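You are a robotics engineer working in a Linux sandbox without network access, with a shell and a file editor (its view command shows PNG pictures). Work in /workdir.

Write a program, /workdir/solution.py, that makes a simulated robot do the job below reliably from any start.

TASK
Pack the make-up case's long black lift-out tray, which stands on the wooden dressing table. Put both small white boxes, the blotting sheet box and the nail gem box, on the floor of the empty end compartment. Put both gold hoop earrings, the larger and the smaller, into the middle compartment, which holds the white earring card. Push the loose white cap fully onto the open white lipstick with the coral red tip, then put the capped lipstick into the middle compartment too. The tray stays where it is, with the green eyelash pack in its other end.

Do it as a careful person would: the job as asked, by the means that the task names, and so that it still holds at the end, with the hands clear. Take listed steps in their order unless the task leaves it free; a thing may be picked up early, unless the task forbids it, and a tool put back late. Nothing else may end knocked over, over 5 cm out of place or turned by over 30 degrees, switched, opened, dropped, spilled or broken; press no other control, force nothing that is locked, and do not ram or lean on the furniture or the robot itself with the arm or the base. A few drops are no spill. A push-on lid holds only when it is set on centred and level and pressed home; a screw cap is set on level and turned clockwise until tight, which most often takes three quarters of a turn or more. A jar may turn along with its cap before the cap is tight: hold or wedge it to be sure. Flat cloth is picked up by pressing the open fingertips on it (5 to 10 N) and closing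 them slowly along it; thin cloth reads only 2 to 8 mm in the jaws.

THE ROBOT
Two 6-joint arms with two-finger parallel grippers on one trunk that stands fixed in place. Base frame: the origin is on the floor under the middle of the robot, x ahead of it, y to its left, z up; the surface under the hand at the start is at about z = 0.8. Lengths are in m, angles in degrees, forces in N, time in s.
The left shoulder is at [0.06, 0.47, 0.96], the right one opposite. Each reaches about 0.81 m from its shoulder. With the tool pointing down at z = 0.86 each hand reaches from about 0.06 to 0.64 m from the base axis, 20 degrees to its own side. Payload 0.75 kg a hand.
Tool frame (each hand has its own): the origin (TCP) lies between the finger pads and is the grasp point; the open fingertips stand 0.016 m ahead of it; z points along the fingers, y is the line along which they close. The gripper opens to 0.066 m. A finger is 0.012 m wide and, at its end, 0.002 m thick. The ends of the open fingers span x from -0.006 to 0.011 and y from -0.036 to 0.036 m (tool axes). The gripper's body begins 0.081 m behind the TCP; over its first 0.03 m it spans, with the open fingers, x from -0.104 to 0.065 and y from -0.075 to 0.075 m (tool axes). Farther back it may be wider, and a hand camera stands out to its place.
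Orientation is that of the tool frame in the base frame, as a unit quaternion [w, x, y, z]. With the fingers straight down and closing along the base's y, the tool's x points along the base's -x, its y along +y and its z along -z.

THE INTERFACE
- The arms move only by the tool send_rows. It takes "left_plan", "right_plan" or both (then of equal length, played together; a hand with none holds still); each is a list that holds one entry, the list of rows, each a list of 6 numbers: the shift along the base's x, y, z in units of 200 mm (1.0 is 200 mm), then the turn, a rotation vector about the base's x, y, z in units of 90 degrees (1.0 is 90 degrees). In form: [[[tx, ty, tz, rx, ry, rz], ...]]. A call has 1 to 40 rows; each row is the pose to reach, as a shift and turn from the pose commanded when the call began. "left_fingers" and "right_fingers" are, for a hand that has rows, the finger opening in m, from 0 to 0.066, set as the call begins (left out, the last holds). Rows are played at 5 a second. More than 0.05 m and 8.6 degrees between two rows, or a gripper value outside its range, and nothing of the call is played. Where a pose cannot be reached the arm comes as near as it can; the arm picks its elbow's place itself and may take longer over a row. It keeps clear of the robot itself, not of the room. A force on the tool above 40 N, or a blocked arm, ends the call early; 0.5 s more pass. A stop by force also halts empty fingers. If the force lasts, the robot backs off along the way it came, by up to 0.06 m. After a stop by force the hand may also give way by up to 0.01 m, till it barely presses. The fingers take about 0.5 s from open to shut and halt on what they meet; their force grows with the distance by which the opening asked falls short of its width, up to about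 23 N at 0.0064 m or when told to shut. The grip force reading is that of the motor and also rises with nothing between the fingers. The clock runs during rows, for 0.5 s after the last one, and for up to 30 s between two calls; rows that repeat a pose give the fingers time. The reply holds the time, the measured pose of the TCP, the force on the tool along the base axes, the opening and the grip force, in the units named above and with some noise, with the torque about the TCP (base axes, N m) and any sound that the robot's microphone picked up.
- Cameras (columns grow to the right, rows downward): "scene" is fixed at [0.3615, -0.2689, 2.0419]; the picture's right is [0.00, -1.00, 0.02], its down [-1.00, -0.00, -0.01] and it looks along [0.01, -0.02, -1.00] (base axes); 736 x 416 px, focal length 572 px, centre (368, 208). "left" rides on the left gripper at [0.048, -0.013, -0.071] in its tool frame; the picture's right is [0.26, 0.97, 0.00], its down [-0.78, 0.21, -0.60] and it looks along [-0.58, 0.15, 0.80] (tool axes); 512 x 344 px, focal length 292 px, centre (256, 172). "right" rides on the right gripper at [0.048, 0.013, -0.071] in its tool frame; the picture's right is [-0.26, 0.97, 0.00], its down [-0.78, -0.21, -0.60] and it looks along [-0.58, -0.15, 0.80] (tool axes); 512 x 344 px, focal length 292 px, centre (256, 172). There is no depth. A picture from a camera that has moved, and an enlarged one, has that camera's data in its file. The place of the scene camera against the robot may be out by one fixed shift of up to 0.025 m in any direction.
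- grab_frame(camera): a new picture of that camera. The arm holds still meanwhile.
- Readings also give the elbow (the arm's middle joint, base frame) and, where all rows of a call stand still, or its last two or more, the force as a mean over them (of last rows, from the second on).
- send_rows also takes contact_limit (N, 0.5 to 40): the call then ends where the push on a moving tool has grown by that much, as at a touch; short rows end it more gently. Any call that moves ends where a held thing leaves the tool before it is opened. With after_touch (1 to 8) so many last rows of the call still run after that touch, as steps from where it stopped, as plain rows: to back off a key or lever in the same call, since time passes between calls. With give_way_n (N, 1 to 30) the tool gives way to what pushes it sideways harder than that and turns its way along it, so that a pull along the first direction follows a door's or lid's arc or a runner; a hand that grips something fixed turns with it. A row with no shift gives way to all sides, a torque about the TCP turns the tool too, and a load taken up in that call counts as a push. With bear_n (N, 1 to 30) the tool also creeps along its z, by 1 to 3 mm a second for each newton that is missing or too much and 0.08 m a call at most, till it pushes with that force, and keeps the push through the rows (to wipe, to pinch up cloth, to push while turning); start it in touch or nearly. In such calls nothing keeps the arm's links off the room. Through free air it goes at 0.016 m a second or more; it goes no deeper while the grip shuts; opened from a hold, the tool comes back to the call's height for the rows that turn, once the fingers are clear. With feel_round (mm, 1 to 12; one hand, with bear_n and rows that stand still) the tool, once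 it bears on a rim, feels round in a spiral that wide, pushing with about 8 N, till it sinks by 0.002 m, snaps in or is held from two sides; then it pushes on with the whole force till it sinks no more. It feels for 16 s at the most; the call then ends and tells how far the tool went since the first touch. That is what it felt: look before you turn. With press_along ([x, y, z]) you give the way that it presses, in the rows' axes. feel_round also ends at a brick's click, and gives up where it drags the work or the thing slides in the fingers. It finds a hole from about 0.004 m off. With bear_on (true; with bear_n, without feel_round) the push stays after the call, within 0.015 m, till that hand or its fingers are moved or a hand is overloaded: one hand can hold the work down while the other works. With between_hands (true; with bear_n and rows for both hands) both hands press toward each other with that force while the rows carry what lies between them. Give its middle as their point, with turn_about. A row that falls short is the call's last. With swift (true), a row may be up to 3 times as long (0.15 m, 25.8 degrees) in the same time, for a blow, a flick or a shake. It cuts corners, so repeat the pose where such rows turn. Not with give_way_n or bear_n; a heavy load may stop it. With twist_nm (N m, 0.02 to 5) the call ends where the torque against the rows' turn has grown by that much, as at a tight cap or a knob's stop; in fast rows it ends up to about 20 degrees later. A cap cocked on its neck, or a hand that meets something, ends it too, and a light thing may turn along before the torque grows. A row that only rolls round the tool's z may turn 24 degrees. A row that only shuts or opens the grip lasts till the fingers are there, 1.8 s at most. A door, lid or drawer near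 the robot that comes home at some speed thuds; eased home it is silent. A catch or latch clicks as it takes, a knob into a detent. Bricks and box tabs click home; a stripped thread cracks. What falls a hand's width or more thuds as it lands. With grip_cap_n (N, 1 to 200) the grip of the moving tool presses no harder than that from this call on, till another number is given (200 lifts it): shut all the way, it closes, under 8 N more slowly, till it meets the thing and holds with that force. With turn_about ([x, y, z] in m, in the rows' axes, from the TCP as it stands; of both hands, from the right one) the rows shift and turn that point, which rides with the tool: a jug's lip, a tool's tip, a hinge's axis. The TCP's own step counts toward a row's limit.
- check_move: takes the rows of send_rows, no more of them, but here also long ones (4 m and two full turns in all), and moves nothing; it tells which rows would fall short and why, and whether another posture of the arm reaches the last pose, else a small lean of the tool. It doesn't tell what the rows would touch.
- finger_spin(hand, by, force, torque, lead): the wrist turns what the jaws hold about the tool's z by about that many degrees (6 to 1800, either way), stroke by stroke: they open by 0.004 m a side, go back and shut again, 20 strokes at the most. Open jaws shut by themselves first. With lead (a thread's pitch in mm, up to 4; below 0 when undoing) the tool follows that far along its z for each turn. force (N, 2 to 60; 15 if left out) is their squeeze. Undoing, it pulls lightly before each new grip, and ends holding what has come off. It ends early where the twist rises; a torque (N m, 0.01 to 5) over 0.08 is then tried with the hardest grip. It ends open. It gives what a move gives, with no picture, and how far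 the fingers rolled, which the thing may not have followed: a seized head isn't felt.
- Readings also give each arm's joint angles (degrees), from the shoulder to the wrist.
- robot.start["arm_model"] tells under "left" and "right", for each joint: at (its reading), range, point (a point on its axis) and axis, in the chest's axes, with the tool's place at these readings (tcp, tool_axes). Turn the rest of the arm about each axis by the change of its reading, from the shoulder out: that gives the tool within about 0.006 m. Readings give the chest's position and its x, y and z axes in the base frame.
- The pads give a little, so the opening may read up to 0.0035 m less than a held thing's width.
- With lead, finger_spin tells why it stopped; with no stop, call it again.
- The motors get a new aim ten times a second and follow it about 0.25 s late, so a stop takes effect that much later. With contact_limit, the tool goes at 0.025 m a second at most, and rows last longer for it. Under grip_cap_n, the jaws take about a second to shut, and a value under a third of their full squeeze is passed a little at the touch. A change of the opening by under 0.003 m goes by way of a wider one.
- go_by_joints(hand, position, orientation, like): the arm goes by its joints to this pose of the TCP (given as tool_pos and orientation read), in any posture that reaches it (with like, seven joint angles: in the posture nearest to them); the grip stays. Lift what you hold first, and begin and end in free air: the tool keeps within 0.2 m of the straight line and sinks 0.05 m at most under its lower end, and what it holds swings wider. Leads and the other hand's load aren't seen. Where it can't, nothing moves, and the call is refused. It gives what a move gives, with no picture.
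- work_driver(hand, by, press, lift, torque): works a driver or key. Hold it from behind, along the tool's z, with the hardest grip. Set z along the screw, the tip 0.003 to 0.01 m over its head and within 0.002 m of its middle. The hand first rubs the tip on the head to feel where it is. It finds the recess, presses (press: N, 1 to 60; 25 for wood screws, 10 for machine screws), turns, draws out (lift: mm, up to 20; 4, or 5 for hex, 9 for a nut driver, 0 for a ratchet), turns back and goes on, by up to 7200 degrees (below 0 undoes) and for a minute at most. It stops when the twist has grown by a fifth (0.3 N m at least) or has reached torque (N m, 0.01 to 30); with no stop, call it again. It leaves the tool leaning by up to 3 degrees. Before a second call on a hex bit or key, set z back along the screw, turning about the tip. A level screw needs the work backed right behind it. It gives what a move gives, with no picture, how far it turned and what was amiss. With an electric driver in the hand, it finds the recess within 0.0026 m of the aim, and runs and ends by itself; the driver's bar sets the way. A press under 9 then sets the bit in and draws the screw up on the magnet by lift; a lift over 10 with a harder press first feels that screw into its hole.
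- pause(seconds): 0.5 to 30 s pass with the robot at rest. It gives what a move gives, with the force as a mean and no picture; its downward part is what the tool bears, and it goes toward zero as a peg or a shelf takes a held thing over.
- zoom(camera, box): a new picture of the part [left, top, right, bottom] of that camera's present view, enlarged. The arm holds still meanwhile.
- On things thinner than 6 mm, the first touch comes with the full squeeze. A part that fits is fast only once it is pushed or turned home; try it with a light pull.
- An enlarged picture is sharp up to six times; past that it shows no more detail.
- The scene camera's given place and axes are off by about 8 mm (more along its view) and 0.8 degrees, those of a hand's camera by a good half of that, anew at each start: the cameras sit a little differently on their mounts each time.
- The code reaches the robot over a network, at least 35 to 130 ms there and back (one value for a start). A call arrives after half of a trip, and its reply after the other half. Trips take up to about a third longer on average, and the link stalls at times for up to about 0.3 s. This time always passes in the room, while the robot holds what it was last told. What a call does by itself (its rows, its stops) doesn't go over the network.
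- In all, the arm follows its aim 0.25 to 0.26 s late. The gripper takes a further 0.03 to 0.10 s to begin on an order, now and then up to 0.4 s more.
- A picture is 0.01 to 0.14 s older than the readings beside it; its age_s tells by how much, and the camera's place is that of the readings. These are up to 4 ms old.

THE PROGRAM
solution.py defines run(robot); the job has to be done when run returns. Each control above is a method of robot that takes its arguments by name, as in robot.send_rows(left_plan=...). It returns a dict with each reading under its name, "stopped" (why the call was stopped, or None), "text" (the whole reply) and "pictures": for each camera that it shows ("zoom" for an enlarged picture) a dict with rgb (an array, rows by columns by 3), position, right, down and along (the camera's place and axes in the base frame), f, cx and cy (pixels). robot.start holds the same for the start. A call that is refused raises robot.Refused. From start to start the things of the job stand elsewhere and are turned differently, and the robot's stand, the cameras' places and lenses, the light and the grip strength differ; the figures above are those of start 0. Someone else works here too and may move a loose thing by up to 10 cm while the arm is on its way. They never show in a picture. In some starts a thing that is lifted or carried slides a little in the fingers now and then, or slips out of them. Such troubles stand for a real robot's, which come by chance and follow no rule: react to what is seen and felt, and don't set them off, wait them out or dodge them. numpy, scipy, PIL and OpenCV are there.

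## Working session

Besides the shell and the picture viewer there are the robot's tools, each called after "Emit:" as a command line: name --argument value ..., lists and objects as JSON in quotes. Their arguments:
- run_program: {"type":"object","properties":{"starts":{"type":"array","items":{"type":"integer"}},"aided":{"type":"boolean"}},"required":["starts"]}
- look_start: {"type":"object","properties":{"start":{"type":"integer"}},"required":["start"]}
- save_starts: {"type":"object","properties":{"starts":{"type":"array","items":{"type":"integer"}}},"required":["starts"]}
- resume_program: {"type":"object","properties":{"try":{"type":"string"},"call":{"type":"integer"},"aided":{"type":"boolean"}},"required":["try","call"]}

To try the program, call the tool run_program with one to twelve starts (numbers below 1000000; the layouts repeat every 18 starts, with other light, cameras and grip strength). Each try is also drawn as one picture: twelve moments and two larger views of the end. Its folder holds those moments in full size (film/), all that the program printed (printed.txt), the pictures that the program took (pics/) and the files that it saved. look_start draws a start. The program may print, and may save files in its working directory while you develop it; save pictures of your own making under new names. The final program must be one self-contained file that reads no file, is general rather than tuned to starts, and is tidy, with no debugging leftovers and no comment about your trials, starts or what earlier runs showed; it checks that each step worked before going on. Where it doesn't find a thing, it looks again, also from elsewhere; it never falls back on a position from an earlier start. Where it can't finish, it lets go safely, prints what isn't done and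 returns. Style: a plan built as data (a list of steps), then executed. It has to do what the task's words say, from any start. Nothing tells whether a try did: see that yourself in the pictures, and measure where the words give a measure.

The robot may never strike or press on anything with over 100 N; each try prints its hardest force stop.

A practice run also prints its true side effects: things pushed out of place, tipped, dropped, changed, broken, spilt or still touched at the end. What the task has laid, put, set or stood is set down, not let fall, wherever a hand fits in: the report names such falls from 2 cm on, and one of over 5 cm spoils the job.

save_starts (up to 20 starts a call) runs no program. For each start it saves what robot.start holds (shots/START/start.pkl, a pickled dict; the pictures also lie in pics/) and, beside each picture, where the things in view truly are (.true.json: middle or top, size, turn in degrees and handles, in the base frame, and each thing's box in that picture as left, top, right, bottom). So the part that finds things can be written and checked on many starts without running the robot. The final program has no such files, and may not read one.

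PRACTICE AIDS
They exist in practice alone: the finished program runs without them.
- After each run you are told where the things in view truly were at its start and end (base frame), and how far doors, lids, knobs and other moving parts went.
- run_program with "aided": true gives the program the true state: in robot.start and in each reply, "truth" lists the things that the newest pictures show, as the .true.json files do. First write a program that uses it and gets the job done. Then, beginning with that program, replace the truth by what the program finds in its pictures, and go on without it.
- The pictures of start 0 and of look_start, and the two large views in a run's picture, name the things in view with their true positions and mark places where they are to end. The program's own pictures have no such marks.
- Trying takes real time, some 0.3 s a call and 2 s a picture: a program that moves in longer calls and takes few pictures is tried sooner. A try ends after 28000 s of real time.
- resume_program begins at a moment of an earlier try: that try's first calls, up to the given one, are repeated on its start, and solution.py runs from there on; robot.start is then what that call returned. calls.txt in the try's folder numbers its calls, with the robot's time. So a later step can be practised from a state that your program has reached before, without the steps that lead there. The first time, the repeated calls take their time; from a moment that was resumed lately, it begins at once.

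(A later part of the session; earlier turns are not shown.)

View /workdir/runs/042_start146/film.png

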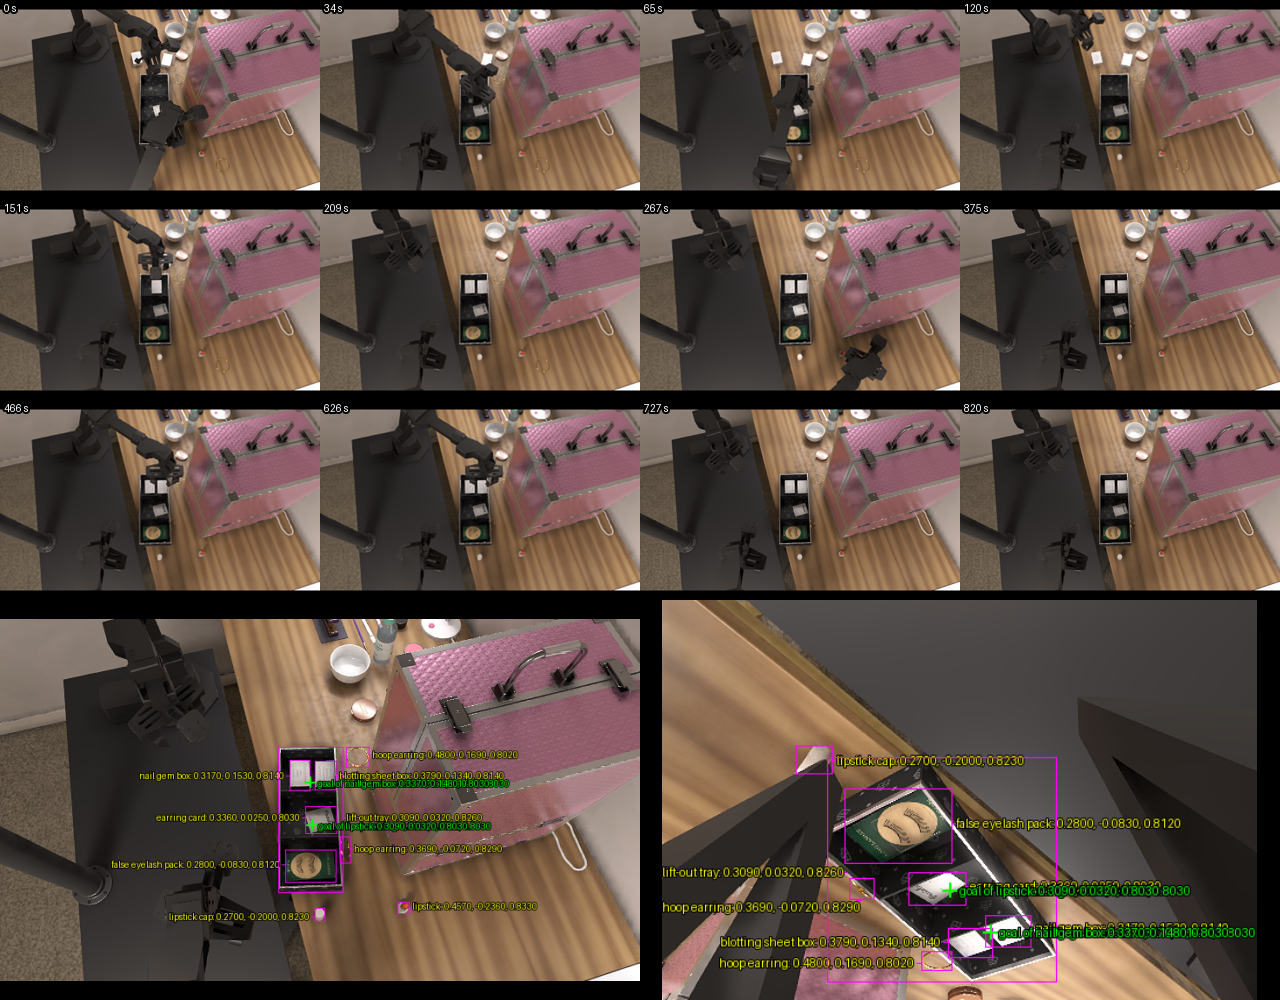

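```bash
cd /workdir; cat runs/042_start146/calls.txt | cut -c1-220 | sed -n 1,300p | awk '{printf "%s:%s:%s  ", $1,$2,$4} END{print ""}'; ls runs/042_start146/pics | grep png | tr '\n' ' '; ls runs/042_start146/film
```

```text
1:1.4:send_rows  2:4.0:send_rows  3:5.5:send_rows  4:8.1:send_rows  5:8.1:grab_frame  6:8.2:zoom  7:8.2:zoom  8:8.3:zoom  9:8.4:zoom  10:13.8:send_rows  11:13.8:grab_frame  12:17.1:send_rows  13:17.1:grab_frame  14:20.6:send_rows  15:20.6:grab_frame  16:22.7:send_rows  17:22.8:grab_frame  18:26.9:send_rows  19:27.0:grab_frame  20:33.6:send_rows  21:36.0:send_rows  22:36.0:grab_frame  23:38.5:send_rows  24:38.6:grab_frame  25:42.1:send_rows  26:42.2:grab_frame  27:45.3:send_rows  28:45.3:grab_frame  29:53.0:send_rows  30:55.3:send_rows  31:55.3:grab_frame  32:58.6:send_rows  33:58.6:grab_frame  34:61.0:send_rows  35:61.1:grab_frame  36:63.2:send_rows  37:63.3:grab_frame  38:65.0:send_rows  39:65.0:grab_frame  40:66.5:send_rows  41:66.5:grab_frame  42:68.0:send_rows  43:68.0:grab_frame  44:69.5:send_rows  45:69.5:grab_frame  46:81.6:send_rows  47:84.4:send_rows  48:84.4:grab_frame  49:89.8:send_rows  50:89.8:grab_frame  51:94.7:send_rows  52:97.7:send_rows  53:97.8:grab_frame  54:102.7:send_rows  55:105.1:send_rows  56:105.2:grab_frame  57:108.8:send_rows  58:111.0:send_rows  59:111.1:grab_frame  60:113.8:send_rows  61:113.8:grab_frame  62:116.9:send_rows  63:119.7:send_rows  64:119.7:grab_frame  65:122.4:send_rows  66:122.5:grab_frame  67:125.7:send_rows  68:125.7:grab_frame  69:126.6:send_rows  70:128.2:send_rows  71:128.2:grab_frame  72:129.5:send_rows  73:130.7:send_rows  74:131.8:send_rows  75:133.0:send_rows  76:134.3:send_rows  77:136.3:send_rows  78:138.3:send_rows  79:139.7:send_rows  80:140.8:send_rows  81:142.0:send_rows  82:143.2:send_rows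  83:144.3:send_rows  84:145.5:send_rows  85:146.4:send_rows  86:148.4:send_rows  87:149.3:send_rows  88:150.6:send_rows  89:150.6:grab_frame  90:152.2:send_rows  91:152.3:grab_frame  92:154.4:send_rows  93:154.4:grab_frame  94:156.1:send_rows  95:157.3:send_rows  96:158.6:send_rows  97:158.7:grab_frame  98:159.9:send_rows  99:161.1:send_rows  100:162.2:send_rows  101:163.4:send_rows  102:164.6:send_rows  103:167.3:send_rows  104:168.5:send_rows  105:170.2:send_rows  106:171.4:send_rows  107:173.2:send_rows  108:173.3:grab_frame  109:176.5:send_rows  110:176.5:grab_frame  111:179.4:send_rows  112:179.4:grab_frame  113:180.3:send_rows  114:181.9:send_rows  115:181.9:grab_frame  116:183.2:send_rows  117:184.4:send_rows  118:185.5:send_rows  119:186.7:send_rows  120:188.0:send_rows  121:190.0:send_rows  122:191.8:send_rows  123:193.2:send_rows  124:194.3:send_rows  125:195.5:send_rows  126:196.7:send_rows  127:197.8:send_rows  128:199.0:send_rows  129:200.2:send_rows  130:201.3:send_rows  131:202.3:send_rows  132:204.2:send_rows  133:205.2:send_rows  134:206.7:send_rows  135:206.7:grab_frame  136:209.5:send_rows  137:212.5:send_rows  138:212.6:grab_frame  139:215.0:send_rows  140:215.0:grab_frame  141:216.1:send_rows  142:217.7:send_rows  143:217.7:grab_frame  144:219.1:send_rows  145:220.2:send_rows  146:221.4:send_rows  147:222.3:send_rows  148:223.3:send_rows  149:225.4:send_rows  150:227.8:send_rows  151:228.7:send_rows  152:229.7:send_rows  153:232.8:send_rows  154:236.0:send_rows  155:236.0:grab_frame  156:237.8:send_rows  157:237.8:grab_frame  158:240.1:send_rows  159:240.2:grab_frame  160:243.3:send_rows  161:246.1:send_rows  162:246.1:grab_frame  163:250.9:send_rows  164:252.1:send_rows  165:252.2:grab_frame  166:254.5:send_rows  167:254.5:grab_frame  168:267.5:send_rows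  169:268.8:send_rows  170:268.9:grab_frame  171:270.0:send_rows  172:271.5:send_rows  173:271.6:grab_frame  174:272.9:send_rows  175:274.1:send_rows  176:275.2:send_rows  177:276.2:send_rows  178:278.1:send_rows  179:282.5:send_rows  180:284.4:send_rows  181:285.3:send_rows  182:286.4:send_rows  183:287.4:send_rows  184:290.1:send_rows  185:294.5:send_rows  186:294.6:grab_frame  187:296.4:send_rows  188:296.4:grab_frame  189:298.5:send_rows  190:298.6:grab_frame  191:303.1:send_rows  192:305.3:send_rows  193:305.4:grab_frame  194:307.7:send_rows  195:310.2:send_rows  196:310.2:grab_frame  197:312.2:send_rows  198:312.2:grab_frame  199:320.9:send_rows  200:324.5:send_rows  201:324.5:grab_frame  202:326.6:send_rows  203:326.7:grab_frame  204:339.9:send_rows  205:339.9:grab_frame  206:341.9:send_rows  207:342.0:grab_frame  208:362.2:send_rows  209:365.2:send_rows  210:365.2:grab_frame  211:368.5:send_rows  212:371.6:send_rows  213:371.6:grab_frame  214:374.8:send_rows  215:374.8:grab_frame  216:374.9:zoom  217:374.9:zoom  218:375.0:zoom  219:375.1:zoom  220:380.5:send_rows  221:380.5:grab_frame  222:383.4:send_rows  223:385.9:send_rows  224:386.0:grab_frame  225:387.9:send_rows  226:387.9:grab_frame  227:390.7:send_rows  228:394.2:send_rows  229:394.2:grab_frame  230:396.1:send_rows  231:396.2:grab_frame  232:399.3:send_rows  233:403.9:send_rows  234:405.4:send_rows  235:405.5:grab_frame  236:409.8:send_rows  237:409.9:grab_frame  238:414.4:send_rows  239:414.4:grab_frame  240:417.8:send_rows  241:417.9:grab_frame  242:422.4:send_rows  243:425.8:send_rows  244:425.9:grab_frame  245:429.4:send_rows  246:434.2:send_rows  247:437.2:send_rows  248:437.2:grab_frame  249:439.3:send_rows  250:439.4:grab_frame  251:442.5:send_rows  252:442.6:grab_frame  253:447.3:send_rows  254:447.4:grab_frame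  255:452.1:send_rows  256:455.7:send_rows  257:458.1:send_rows  258:458.1:grab_frame  259:462.2:send_rows  260:462.3:grab_frame  261:464.2:send_rows  262:464.3:grab_frame  263:466.1:send_rows  264:466.1:grab_frame  265:468.3:send_rows  266:468.4:grab_frame  267:472.3:send_rows  268:474.5:send_rows  269:474.6:grab_frame  270:476.9:send_rows  271:479.3:send_rows  272:479.3:grab_frame  273:481.3:send_rows  274:481.4:grab_frame  275:489.0:send_rows  276:492.4:send_rows  277:492.4:grab_frame  278:494.3:send_rows  279:494.4:grab_frame  280:504.9:send_rows  281:505.0:grab_frame  282:506.9:send_rows  283:507.0:grab_frame  284:524.5:send_rows  285:527.1:send_rows  286:527.1:grab_frame  287:530.0:send_rows  288:532.2:send_rows  289:532.2:grab_frame  290:534.6:send_rows  291:534.6:grab_frame  292:534.7:zoom  293:534.8:zoom  294:534.8:zoom  295:534.9:zoom  296:540.0:send_rows  297:540.1:grab_frame  298:542.9:send_rows  299:545.3:send_rows  300:545.4:grab_frame  
000_left.png 000_right.png 000_scene.png 006_scene.png 007_zoom.png 008_zoom.png 009_zoom.png 010_zoom.png 013_left.png 015_left.png 018_left.png 020_left.png 023_left.png 027_left.png 029_left.png 032_left.png 034_left.png 038_right.png 041_right.png 043_right.png 045_right.png 048_right.png 050_right.png 052_right.png 054_right.png 058_left.png 061_left.png 065_right.png 069_left.png 073_right.png 075_right.png 079_left.png 081_left.png 083_left.png 087_left.png 108_left.png 110_left.png 112_left.png 117_left.png 129_left.png 132_left.png 134_left.png 137_left.png 159_left.png 163_right.png 165_right.png 168_right.png 182_left.png 184_left.png 186_left.png 189_right.png 193_right.png 195_right.png 199_right.png 202_right.png 216_left.png 218_left.png 221_left.png 224_right.png 227_left.png 229_left.png 233_right.png 235_right.png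 238_right.png 240_right.png 244_left.png 247_right.png 249_scene.png 250_zoom.png 251_zoom.png 252_zoom.png 253_zoom.png 255_left.png 258_right.png 260_right.png 263_left.png 266_left.png 270_right.png 272_right.png 274_right.png 277_right.png 280_left.png 284_right.png 286_right.png 289_right.png 291_right.png 295_left.png 297_left.png 299_left.png 302_left.png 304_left.png 307_right.png 310_left.png 312_left.png 316_right.png 318_right.png 320_right.png 322_right.png 326_left.png 329_right.png 331_scene.png 332_zoom.png 333_zoom.png 334_zoom.png 335_zoom.png 337_left.png 340_right.png 342_right.png 345_left.png 347_left.png 352_right.png 354_right.png 356_right.png 358_right.png 361_left.png 366_right.png 368_right.png 370_right.png 372_right.png 376_left.png 378_left.png 380_left.png 383_left.png 385_left.png 388_right.png 392_left.png 395_right.png 399_left.png 403_right.png 407_left.png 410_right.png 413_right.png 416_left.png 418_scene.png 419_zoom.png 420_zoom.png 421_zoom.png 422_zoom.png 424_left.png 427_right.png 429_right.png 432_left.png 434_left.png 438_right.png 440_right.png 443_right.png 445_right.png 448_left.png 452_right.png 454_right.png 456_right.png 458_right.png 463_left.png 465_left.png 00_0s.png
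01_34s.png
02_65s.png
03_120s.png
04_151s.png
05_209s.png
06_267s.png
07_375s.png
08_466s.png
09_626s.png
10_727s.png
11_820s.png
```

```bash
cd /workdir/dev; cat p5_job.py
```

```text
# ----------------------------------------------------------------------------- handling

LIFT = 0.095
RIM = TRAY_HEIGHT - 0.001
RIM_LIFT = 0.056


@dataclass
class Grasp:
    """How a thing is taken: the hand's poses on it, and the turns that leave it the same.

    The openings are those to come down over it, to hold it and to let it go. The hand comes
    from its lift above the grip, looks a last time from its hover, and may aim deeper than the
    grip to touch the table.
    """
    grips: np.ndarray
    spins: np.ndarray
    opening: float
    width: float
    release: float
    hover: float
    deeper: float = 0.0
    lift: float = LIFT
    squeeze: float = FULL_SQUEEZE

    @property
    def ajar(self):
        return (self.width + self.release) / 2


TILTS = np.arange(-50, 51, 5) * DEG
FROM_ABOVE = DOWN @ turn(1, TILTS[np.abs(TILTS) < 36 * DEG])
ON_THE_TIPS = DOWN @ turn(1, TILTS) @ shift(0.005 * np.clip(TILTS / (20 * DEG), -1, 1))
AT_THE_WIRE = shift(y=[HOOP_RADIUS, -HOOP_RADIUS])
HOOP_DEPTH = 0.011
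GRASPS = {
    BOX_SHAPE: Grasp(shift(z=0.009) @ FROM_ABOVE, turn(2, [0, np.pi]), OPEN, BOX[1], 0.054, 0.04,
                     squeeze=CARTON_SQUEEZE),
    HOOP_SHAPE: Grasp(products(AT_THE_WIRE, ON_THE_TIPS), YAWS, 0.022, 0.0, 0.014, 0.03,
                      deeper=0.004),
    CAP_SHAPE: Grasp(shift(z=0.024) @ FROM_ABOVE, YAWS, 0.045, 2 * CAP_RADIUS, 0.045, 0.04),
    CAPPED_SHAPE: Grasp(shift(z=0.036) @ FROM_ABOVE, YAWS, 0.045, 2 * CAP_RADIUS, 0.04, 0.055),
}
DEEP_HOOP_GRASP = replace(GRASPS[HOOP_SHAPE], opening=0.014, hover=0.04, deeper=0.0, lift=RIM_LIFT,
                          grips=products(AT_THE_WIRE, FROM_ABOVE @ shift(z=HOOP_DEPTH)))
SLIDES = np.diag([0.003, 0.0004, 0.003, 1 * DEG, 5 * DEG, 1 * DEG])


class Hands(Workplace):
    """Picking things up and setting them down. Goals are poses relative to a thing, their site."""

    def __init__(self, robot):
        super().__init__(robot)
        self.origin, self.tried = None, []

    def holder(self, thing):
        return next((arm for arm in self.arms if arm.held is thing), None)

    def expect(self, thing, arm, least=0.5):
        """Make sure that a thing is where it was, and learn its place better."""
        middle = thing.place() + [0, 0, thing.shape.size[2] / 2]
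        if not thing.observe(self.look(arm, middle if thing.shape.size[0] < 0.03 else None), least):
            raise Trouble(f"the {thing.name} isn't seen where it was")

    def twin_gaps(self, thing, hands):
        return nearest(place_of(hands), [transform(twin.pose(), twin.shape.vertices)
                                         for twin in self.twins(thing)])

    def qualms(self, thing, hands):
        """What speaks against each grip: it lies low, was tried before or may catch more."""
        places = place_of(hands)
        qualms = (places[:, 2].max() - places[:, 2]) / 0.02
        for hand in self.tried:
            qualms += 2 * (norm(difference(hand, hands) / np.repeat([0.015, 25 * DEG], 3)) < 1)
        card_edge = transform(self.card.pose(), rectangle(CARD, 0, 12))
        for gaps in (self.twin_gaps(thing, hands), nearest(places, [card_edge])):
            qualms += (np.maximum(0.017 - gaps, 0) / 0.005) ** 2
        return qualms

    def choose(self, thing, site, goals, penalties=0.0, grasp=None):
        """The best arm, grasp, spin and grip for bringing a thing to one of the goals, or None."""
        grasp, blocks = grasp or GRASPS[thing.shape], self.obstacles(thing, site)
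        takes = products(shift(z=grasp.deeper) @ thing.pose(), grasp.spins, grasp.grips)
        leaves = products(site.pose(), goals, grasp.grips)
        qualms, costs = self.qualms(thing, takes), []

        def paired(of_takes, of_leaves):
            """The sums of two values for each spin, grip and goal."""
            return of_takes.reshape(len(grasp.spins), -1, 1) + of_leaves.reshape(len(goals), -1).T

        for arm in self.ready_arms:
            strains = paired(strain(arm.chain, takes, grasp.opening, blocks, grasp.lift) + qualms,
                             strain(arm.chain, leaves, grasp.ajar, blocks, LIFT))
            rolls = paired(-arm.chain.joints(takes)[:, 5], arm.chain.joints(leaves)[:, 5])
            costs.append((strains + penalties + 0.12 * rolls**2).min(-1))
        if np.isinf(np.min(costs)):
            return None
        which, spin, grip = np.unravel_index(np.argmin(costs), np.shape(costs))
        return self.ready_arms[which], grasp, grasp.spins[spin], grasp.grips[grip]

    def pick_up(self, thing, choice):
        """Take a thing as chosen and lift it above the others. Gives the arm."""
        if choice is None:
            raise Trouble(f"no hand can take the {thing.name} to its place")
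        arm, grasp, spin, grip = choice

        def at(height):
            return shift(z=height) @ thing.pose() @ spin @ grip

        self.travel(arm, at(grasp.lift))
        thing.observe(self.look(arm))
        self.tried.append(at(0))
        leeway = 2 * self.twin_gaps(thing, at(0)[None])[0] - 0.008
        arm.set_fingers(min(grasp.opening, max(grasp.width + 0.011, leeway)))
        arm.slide(at(grasp.hover))
        self.expect(thing, arm)
        if arm.lower(at(-grasp.deeper)) > 0.005 + grasp.deeper:
            raise Trouble(f"the fingers met something on the way down to the {thing.name}")
        arm.set_fingers(0, grasp.squeeze)
        self.origin = arm.pose()
        miss = untwist(inverse(arm.pose()) @ at(0)) * [1, 0, 1, 0, 1, 0]
        arm.held, arm.hold = thing, twist(miss) @ inverse(grip)
        if abs(arm.opening - grasp.width) > 0.005:
            self.let_go(arm)
            raise Trouble(f"the fingers missed the {thing.name}")
        arm.rise(grasp.lift)
        self.check_hold(arm)
        return arm

    def holds(self, arm):
        return arm.opening > max(GRASPS[arm.held.shape].width - 0.007, 0.0003)

    def check_hold(self, arm):
        """Make sure that the hand still has its thing."""
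        if not self.holds(arm):
            raise Trouble(f"the {arm.held.name} isn't in the hand")

    def see_held(self, arm):
        """The likeliest pose of the hand, were its thing still where it was in the fingers."""
        picture = self.hand_picture(arm, shot(self.robot, arm.side), past_load=False)
        shape = arm.held.shape.held_at(arm.hold)
        guesses = np.r_[np.zeros((1, 6)), 1.5 * picture.random.standard_normal((40, 6))]
        fits = [picture.fit(shape, arm.pose(), SLIDES, guess) for guess in guesses]
        return max(fits, key=lambda fit: fit.quality - 0.01 * fit.surprise**2)

    def note_slide(self, arm):
        """Learn how a thing has slid in the fingers."""
        self.check_hold(arm)
        sighting = self.see_held(arm)
        if sighting.quality < 0.45:
            raise Trouble(f"the {arm.held.name} isn't in the hand as it was")
        arm.hold = inverse(arm.pose()) @ sighting.pose @ arm.hold

    def best_goal(self, arm, site, goals, penalties=0.0):
        """The goal that suits the hand best, as it holds its thing now: a little off the plan."""
        hands = site.pose() @ goals @ inverse(arm.hold)
        blocks = [replace(block, size=block.size - 0.004)
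                  for block in self.obstacles(arm.held, site)]
        costs = penalties + strain(arm.chain, hands, GRASPS[arm.held.shape].ajar, blocks, LIFT)
        if np.isinf(costs.min()):
            raise Trouble(f"the hand can't bring the {arm.held.name} to its place")
        return goals[np.argmin(costs + 0.15 * np.abs(arm.chain.joints(hands) - arm.q).max(1))]

    def put_in_tray(self, thing, goals, penalties=0.0):
        """Bring a thing to the best of these goals in the tray."""
        if not (arm := self.holder(thing)):
            arm = self.pick_up(thing, self.choose(thing, self.tray, goals, penalties))
        goal = self.best_goal(arm, self.tray, goals, penalties)

        def at(height):
            return shift(z=height) @ self.tray.pose() @ goal @ inverse(arm.hold)

        self.travel(arm, at(LIFT))
        self.check_hold(arm)
        arm.slide(at(TRAY_HEIGHT + 0.008))
        arm.settle(at(TRAY_HEIGHT + 0.008), 0.0015)
        height_left = arm.lower(at(-0.001))
        self.check_hold(arm)
        if height_left > 0.016:
            raise Trouble(f"the {thing.name} met something on the way into the tray")
        thing.fallen = False
        self.let_go(arm)
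        self.tray.loosen(0.0005)

    def release(self, arm):
        """Open the fingers a little, and note where their thing was left."""
        arm.set_fingers(GRASPS[arm.held.shape].release)
        pose = arm.pose() @ arm.hold
        arm.held.assume(upright(pose, self.ground(place_of(pose))), 0.004)
        arm.held = None

    def let_go(self, arm, lift=LIFT):
        self.release(arm)
        arm.rise(lift)
        arm.set_fingers(OPEN)

    def recover(self):
        """Put back what a hand holds, and bring both hands up and open."""
        for arm in self.arms:
            if arm.held and not self.holds(arm):
                arm.held.fallen = True
                self.release(arm)
            height = TABLE + LIFT - (arm.pose() @ arm.hold if arm.held else arm.pose())[2, 3]
            if height > 0.01:
                arm.rise(height)
            if arm.held:
                self.travel(arm, shift(z=LIFT) @ self.origin)
                arm.slide(shift(z=0.07) @ self.origin)
                arm.lower(self.origin)
                self.let_go(arm)
            elif arm.opening < OPEN - 0.004:
                arm.set_fingers(OPEN)

    def withdraw(self):
        """Set down what is still held, wherever that is, and take the arms away."""
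        for arm in self.arms:
            with suppress(Trouble):
                if arm.held:
                    arm.lower(shift(z=TABLE - (arm.pose() @ arm.hold)[2, 3]) @ arm.pose())
            with suppress(Trouble):
                if arm.held:
                    self.let_go(arm)
                self.park(arm)


# ----------------------------------------------------------------------------- the job

BOTH_WAYS = turn(2, [0, np.pi])
PRESSES = (12, 20, 28)    # N
REST = 0.058              # from the tray's long axis to the middle of a hoop that rests on the rim


class Job(Hands):
    """The steps of the job, and what has to be seen after each."""

    def get_ready(self):
        """Find the tray, calibrate the arms that reach into it, and note where the things stand."""
        self.find_tray()
        hands = products(self.tray.pose() @ shift([END, MIDDLE], 0, 0.02), YAWS, FROM_ABOVE)
        costs = {arm: strain(arm.chain, hands, 0.0, self.furniture(), LIFT).min()
                 for arm in self.arms}
        for arm in 2 * sorted(self.arms, key=costs.get):
            if costs[arm] < 4 and not arm.calibrated:
                with suppress(Trouble):
                    self.calibrate(arm)
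        if not self.ready_arms:
            raise Trouble("no arm could be calibrated")
        for thing in self.things.values():
            with suppress(Trouble):
                self.search(thing)

    def in_tray(self, thing):
        """A thing's pose relative to the tray."""
        return inverse(self.tray.pose()) @ thing.pose()

    def back_side(self):
        return np.sign(self.tray.pose()[0, 1])

    def lies_in(self, thing, compartment):
        if not thing.known or thing.fallen or self.holder(thing):
            return False
        corners = transform(self.in_tray(thing), thing.shape.vertices)[:, :2] - [compartment, 0]
        return bool(np.all(np.abs(corners) < COMPARTMENT / 2 + 0.006))

    def askew(self, box):
        """The angle between a box's long side and the tray's."""
        return np.arcsin(abs(self.in_tray(box)[1, 0]))

    def measure(self, compartment):
        """Learn the tray's place afresh from straight above a compartment."""
        self.tray.loosen(0.004)
        shun = []
        for _ in range(4):
            arm = self.go_and_see(self.ready_arms, *self.top_views(compartment, [0.17]), shun)
            shun.append(arm.q)
            if self.tray.observe(self.look(arm), 0.45):
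                return
        raise Trouble("the tray isn't seen where it was")

    def put_box(self, box, across):
        """Put a box lengthwise into the end compartment, by way of the middle one if need be."""
        goals = shift(END, across, FLOOR_LEVEL) @ BOTH_WAYS
        if self.choose(box, self.tray, goals) is None and not self.lies_in(box, MIDDLE):
            goals = products(shift(*grid([-0.006, 0.006], [-0.01, 0.01], [FLOOR_LEVEL])), BOTH_WAYS)
        self.put_in_tray(box, goals)

    def put_first_box(self, box):
        self.measure(END)
        self.put_box(box, self.back_side() * 0.012)

    def first_box_is_in(self, box):
        return self.both_boxes_are_in() or self.lies_in(box, END) and self.askew(box) < 25 * DEG

    def push_box_aside(self, box):
        """Push a box against the nearer side of the tray with the shut fingers."""
        if not self.first_box_is_in(box):
            raise Trouble(f"the {box.name} no longer lies in the end compartment")
        self.measure(END)
        along, across = place_of(self.in_tray(box))[:2]
        side, height = np.sign(across), 0.008
        reach = BOX[1] / 2 + FINGER_END + FINGER_TAPER * (BOX[2] - height)
        start = across - side * (reach + 0.007 + 0.02 * self.askew(box))
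        end = side * (COMPARTMENT[1] / 2 - BOX[1] / 2 - reach)
        hands = products(shift(along, start, FLOOR_LEVEL + height), BOTH_WAYS, FROM_ABOVE)
        blocks = self.obstacles(box)
        costs = np.array([strain(arm.chain, self.tray.pose() @ hands, 0.0, blocks, LIFT)
                          for arm in self.ready_arms])
        if np.isinf(costs.min()):
            raise Trouble(f"the fingers don't fit behind the {box.name}")
        which, best = np.unravel_index(costs.argmin(), costs.shape)
        arm = self.ready_arms[which]

        def at(way, height=0.0):
            return self.tray.pose() @ shift(0, way, height) @ hands[best]

        self.travel(arm, at(0, LIFT))
        arm.set_fingers(0)
        arm.slide(at(0, TRAY_HEIGHT))
        self.expect(box, arm, 0.4)
        if arm.lower(at(0)) > 0.006:
            raise Trouble(f"the fingers met something behind the {box.name}")
        arm.slide(at(end - start), 0.1)
        arm.slide(at(end - start - side * 0.006), 0.3)
        box.assume(self.tray.pose() @ shift(along, end + side * reach, FLOOR_LEVEL), 0.004)
        self.tray.loosen(0.001)
        arm.rise(LIFT)
        arm.set_fingers(OPEN)

    def box_is_aside(self, box):
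        gap = (COMPARTMENT[1] - BOX[1]) / 2 - abs(self.in_tray(box)[1, 3])
        aside = self.lies_in(box, END) and gap < 0.003 and self.askew(box) < 6 * DEG
        return aside or self.both_boxes_are_in()

    def put_second_box(self, box):
        """Put it where one finger is as far from the first box as the other is from the rim."""
        across = self.in_tray(self.things["first box"])[1, 3]
        inner = abs(across) - BOX[1] / 2 - FINGER_TAPER * BOX[2]
        outer = -COMPARTMENT[1] / 2 + FINGER_TAPER * (TRAY_HEIGHT - FLOOR_LEVEL)
        self.put_box(box, np.sign(across) * (inner + outer) / 2)

    def both_boxes_are_in(self, _=None):
        return all(self.lies_in(self.things[name], END) for name in ("first box", "second box"))

    def card_side(self):
        return np.sign(self.in_tray(self.card)[1, 3])

    def hoops_in_tray(self):
        return [place_of(self.in_tray(thing))[:2] for thing in self.things.values()
                if thing.shape is HOOP_SHAPE and self.lies_in(thing, MIDDLE)]

    def way_to_rest(self, arm, start, rests, penalties):
        """Three poses of a hand that bring its hoop from a start along the tray to a rest.

        As far as the case leaves room, the way leads behind the tray and not over it.
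        """
        tray, blocks = self.tray.pose(), self.obstacles(arm.held)
        alongs, each = rests[:, 0, 3], np.arange(len(rests))
        costs, ways = penalties.copy(), []
        for along, outs, height in [(start, np.linspace(-REST, 0.032, 7), LIFT),
                                    (alongs, np.linspace(0, 0.032, 3), LIFT),
                                    (alongs, np.zeros(1), RIM)]:
            detours = shift(along - alongs, self.back_side() * outs[:, None], height - RIM)
            hands = tray @ detours @ rests @ inverse(arm.hold)
            strains = [strain(arm.chain, row, GRASPS[HOOP_SHAPE].ajar, blocks) - 70 * out
                       for row, out in zip(hands, outs)]
            ways.append(hands[np.argmin(strains, 0), each])
            costs += np.min(strains, 0)
        if np.isinf(costs.min()):
            raise Trouble(f"the hand can't bring the {arm.held.name} to the tray")
        best = np.argmin(costs + 0.4 * np.abs(arm.chain.joints(ways[-1]) - arm.q).max(1))
        return [hands[best] for hands in ways]

    def rest_on_rim(self, hoop):
        """Lay a hoop where a divider meets the tray's back wall, so that it can be taken deeply.

        On the table only the fingers' very ends get at its wire, and lose it at the least slide.
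        """
        dividers = np.array([-1, 1]) * COMPARTMENT_PITCH / 2
        rests = products(shift(dividers, self.back_side() * REST, RIM), YAWS)
        start = np.clip(self.in_tray(hoop)[0, 3], -0.21, 0.21)
        penalties = 50 * np.abs(rests[:, 0, 3] - start)
        arm = self.pick_up(hoop, self.choose(hoop, self.tray, rests, penalties))
        *above, rest = self.way_to_rest(arm, start, rests, penalties)
        for pose in above:
            self.travel(arm, pose)
        arm.slide(shift(z=0.008) @ rest)
        arm.settle(shift(z=0.008) @ rest, 0.002)
        arm.lower(rest)
        self.check_hold(arm)
        self.let_go(arm, RIM_LIFT)
        hoop.assume(upright(hoop.pose(), TABLE + RIM), 0.005)
        hoop.observe(self.look(arm))

    def put_hoop(self, hoop):
        """Lay it on the card's side of the middle compartment, not quite on the other hoop."""
        places = shift(*grid([-0.012, 0.012], [-0.024, 0, 0.024], [FLOOR_LEVEL + 0.004]))
        goals = products(shift(z=HOOP_DEPTH), places, YAWS)
        penalties = 1 - self.card_side() * goals[:, 1, 3] / 0.024
        for other in self.hoops_in_tray():
            penalties += 5 * (norm(goals[:, :2, 3] - other) < 0.018)
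        self.rest_on_rim(hoop)
        self.pick_up(hoop, self.choose(hoop, self.tray, goals, penalties, DEEP_HOOP_GRASP))
        self.put_in_tray(hoop, goals, penalties)

    def is_in_the_middle(self, thing):
        return self.lies_in(thing, MIDDLE)

    def put_cap_on(self, lipstick):
        """Lower the cap over the lipstick, press it home and see that both come up as one."""
        cap, seats = self.things["cap"], shift(z=BASE_HEIGHT) @ YAWS
        self.search(cap)
        arm = self.pick_up(cap, self.choose(cap, lipstick, seats))
        seat = self.best_goal(arm, lipstick, seats)

        def at(height):
            return shift(z=height - BASE_HEIGHT) @ lipstick.pose() @ seat @ inverse(arm.hold)

        def lipstick_stands_there():
            poses = products(shift(*circle(0.034, 0, 16).T), at(LIFT + np.array([0.002, 0.015])))
            points, shun = transform(lipstick.pose(), lipstick.shape.vertices[len(BASE):]), []
            for _ in range(2):
                shun.append(self.go_and_see([arm], poses, points, shun).q)
                if lipstick.observe(self.look(arm, lipstick.place() + [0, 0, 0.04]), 0.5):
                    return True
            return False

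        def cap_goes_down():
            if not lipstick_stands_there():
                raise Trouble("the lipstick isn't seen where it was")
            self.note_slide(arm)
            arm.slide(at(LIFT), 0.3)
            arm.lower(at(BULLET_TOP + 0.008))
            self.note_slide(arm)
            arm.settle(at(BULLET_TOP + 0.008), 0.0007)
            arm.sounds = ""
            if (height_left := arm.lower(at(BASE_HEIGHT - 0.001))) > 0.008:
                arm.rise(LIFT - BASE_HEIGHT - height_left)
                lipstick.loosen(0.003)
            return height_left <= 0.008

        if not any(cap_goes_down() for _ in range(3)):
            raise Trouble("the cap doesn't go down over the lipstick")
        for force in PRESSES:
            arm.press(force)
            if "snap" in arm.sounds:
                break
        else:
            raise Trouble("the cap doesn't snap on")
        arm.rise(LIFT - BASE_HEIGHT)
        if lipstick_stands_there():
            raise Trouble("the cap doesn't hold on the lipstick")
        self.origin = at(BASE_HEIGHT)
        cap.anchor, lipstick.shape = None, CAPPED_SHAPE
        arm.held, arm.hold = lipstick, arm.hold @ shift(z=-BASE_HEIGHT)

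    def is_capped(self, lipstick):
        return lipstick.shape is CAPPED_SHAPE

    def put_lipstick(self, lipstick):
        """Stand it on the bare floor of the middle compartment, clear of the card and the hoops."""
        places = shift(*grid([-0.024, 0, 0.024], [-0.038, -0.028, 0.028, 0.038], [FLOOR_LEVEL]))
        goals = products(places, YAWS)
        gaps = [self.card.block().distance(place_of(self.tray.pose() @ goals))]
        for hoop in self.hoops_in_tray():
            gaps.append(np.abs(norm(goals[:, :2, 3] - hoop) - HOOP_RADIUS))
        self.put_in_tray(lipstick, goals, (np.maximum(0.026 - np.min(gaps, 0), 0) / 0.005) ** 2)


@dataclass(eq=False)
class Step:
    """A step is done when its thing is found by eye and passes the check."""
    text: str
    thing: str
    action: callable
    check: callable


PLAN = [
    Step("put the first box into the end compartment", "first box",
         Job.put_first_box, Job.first_box_is_in),
    Step("push the first box aside", "first box", Job.push_box_aside, Job.box_is_aside),
    Step("put the second box into the end compartment", "second box",
         Job.put_second_box, Job.both_boxes_are_in),
    Step("put the first hoop into the middle compartment", "first hoop",
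         Job.put_hoop, Job.is_in_the_middle),
    Step("put the second hoop into the middle compartment", "second hoop",
         Job.put_hoop, Job.is_in_the_middle),
    Step("push the cap onto the lipstick", "lipstick", Job.put_cap_on, Job.is_capped),
    Step("put the capped lipstick into the middle compartment", "lipstick",
         Job.put_lipstick, Job.is_in_the_middle),
]
TRIES = 4
ROUNDS = 14
SETBACKS = (Trouble, cv2.error, np.linalg.LinAlgError)


def carry_out(job, step):
    """Look and act in turn till a step is seen to be done. Tells whether it had to act."""
    thing = job.things[step.thing]
    for tries in range(TRIES + 1):
        if not job.holder(thing):
            job.search(thing)
        if step.check(job, thing):
            return tries > 0
        if tries < TRIES:
            step.action(job, thing)
    raise Trouble("it isn't seen to be done")


def execute(job, plan):
    """Go through the plan till a whole round finds nothing to do. Gives the steps that are left."""
    troubles = Counter()
    for _ in range(ROUNDS):
        left, acted = list(plan), False
        try:
            job.recover()
            while left:
                acted |= carry_out(job, left[0])
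                left.pop(0)
        except SETBACKS as trouble:
            print(f"While trying to {left[0].text}: {trouble}.")
            troubles[left[0]] += 1
        if not (left or acted) or left and troubles[left[0]] > TRIES:
            break
    return left


def run(robot):
    job, left = Job(robot), PLAN
    try:
        job.get_ready()
        left = execute(job, PLAN)
        job.recover()
    except SETBACKS as trouble:
        print(f"Stopped: {trouble}.")
    job.withdraw()
    print("Not done: " + "; ".join(step.text for step in left) if left else "The tray is packed.")
```

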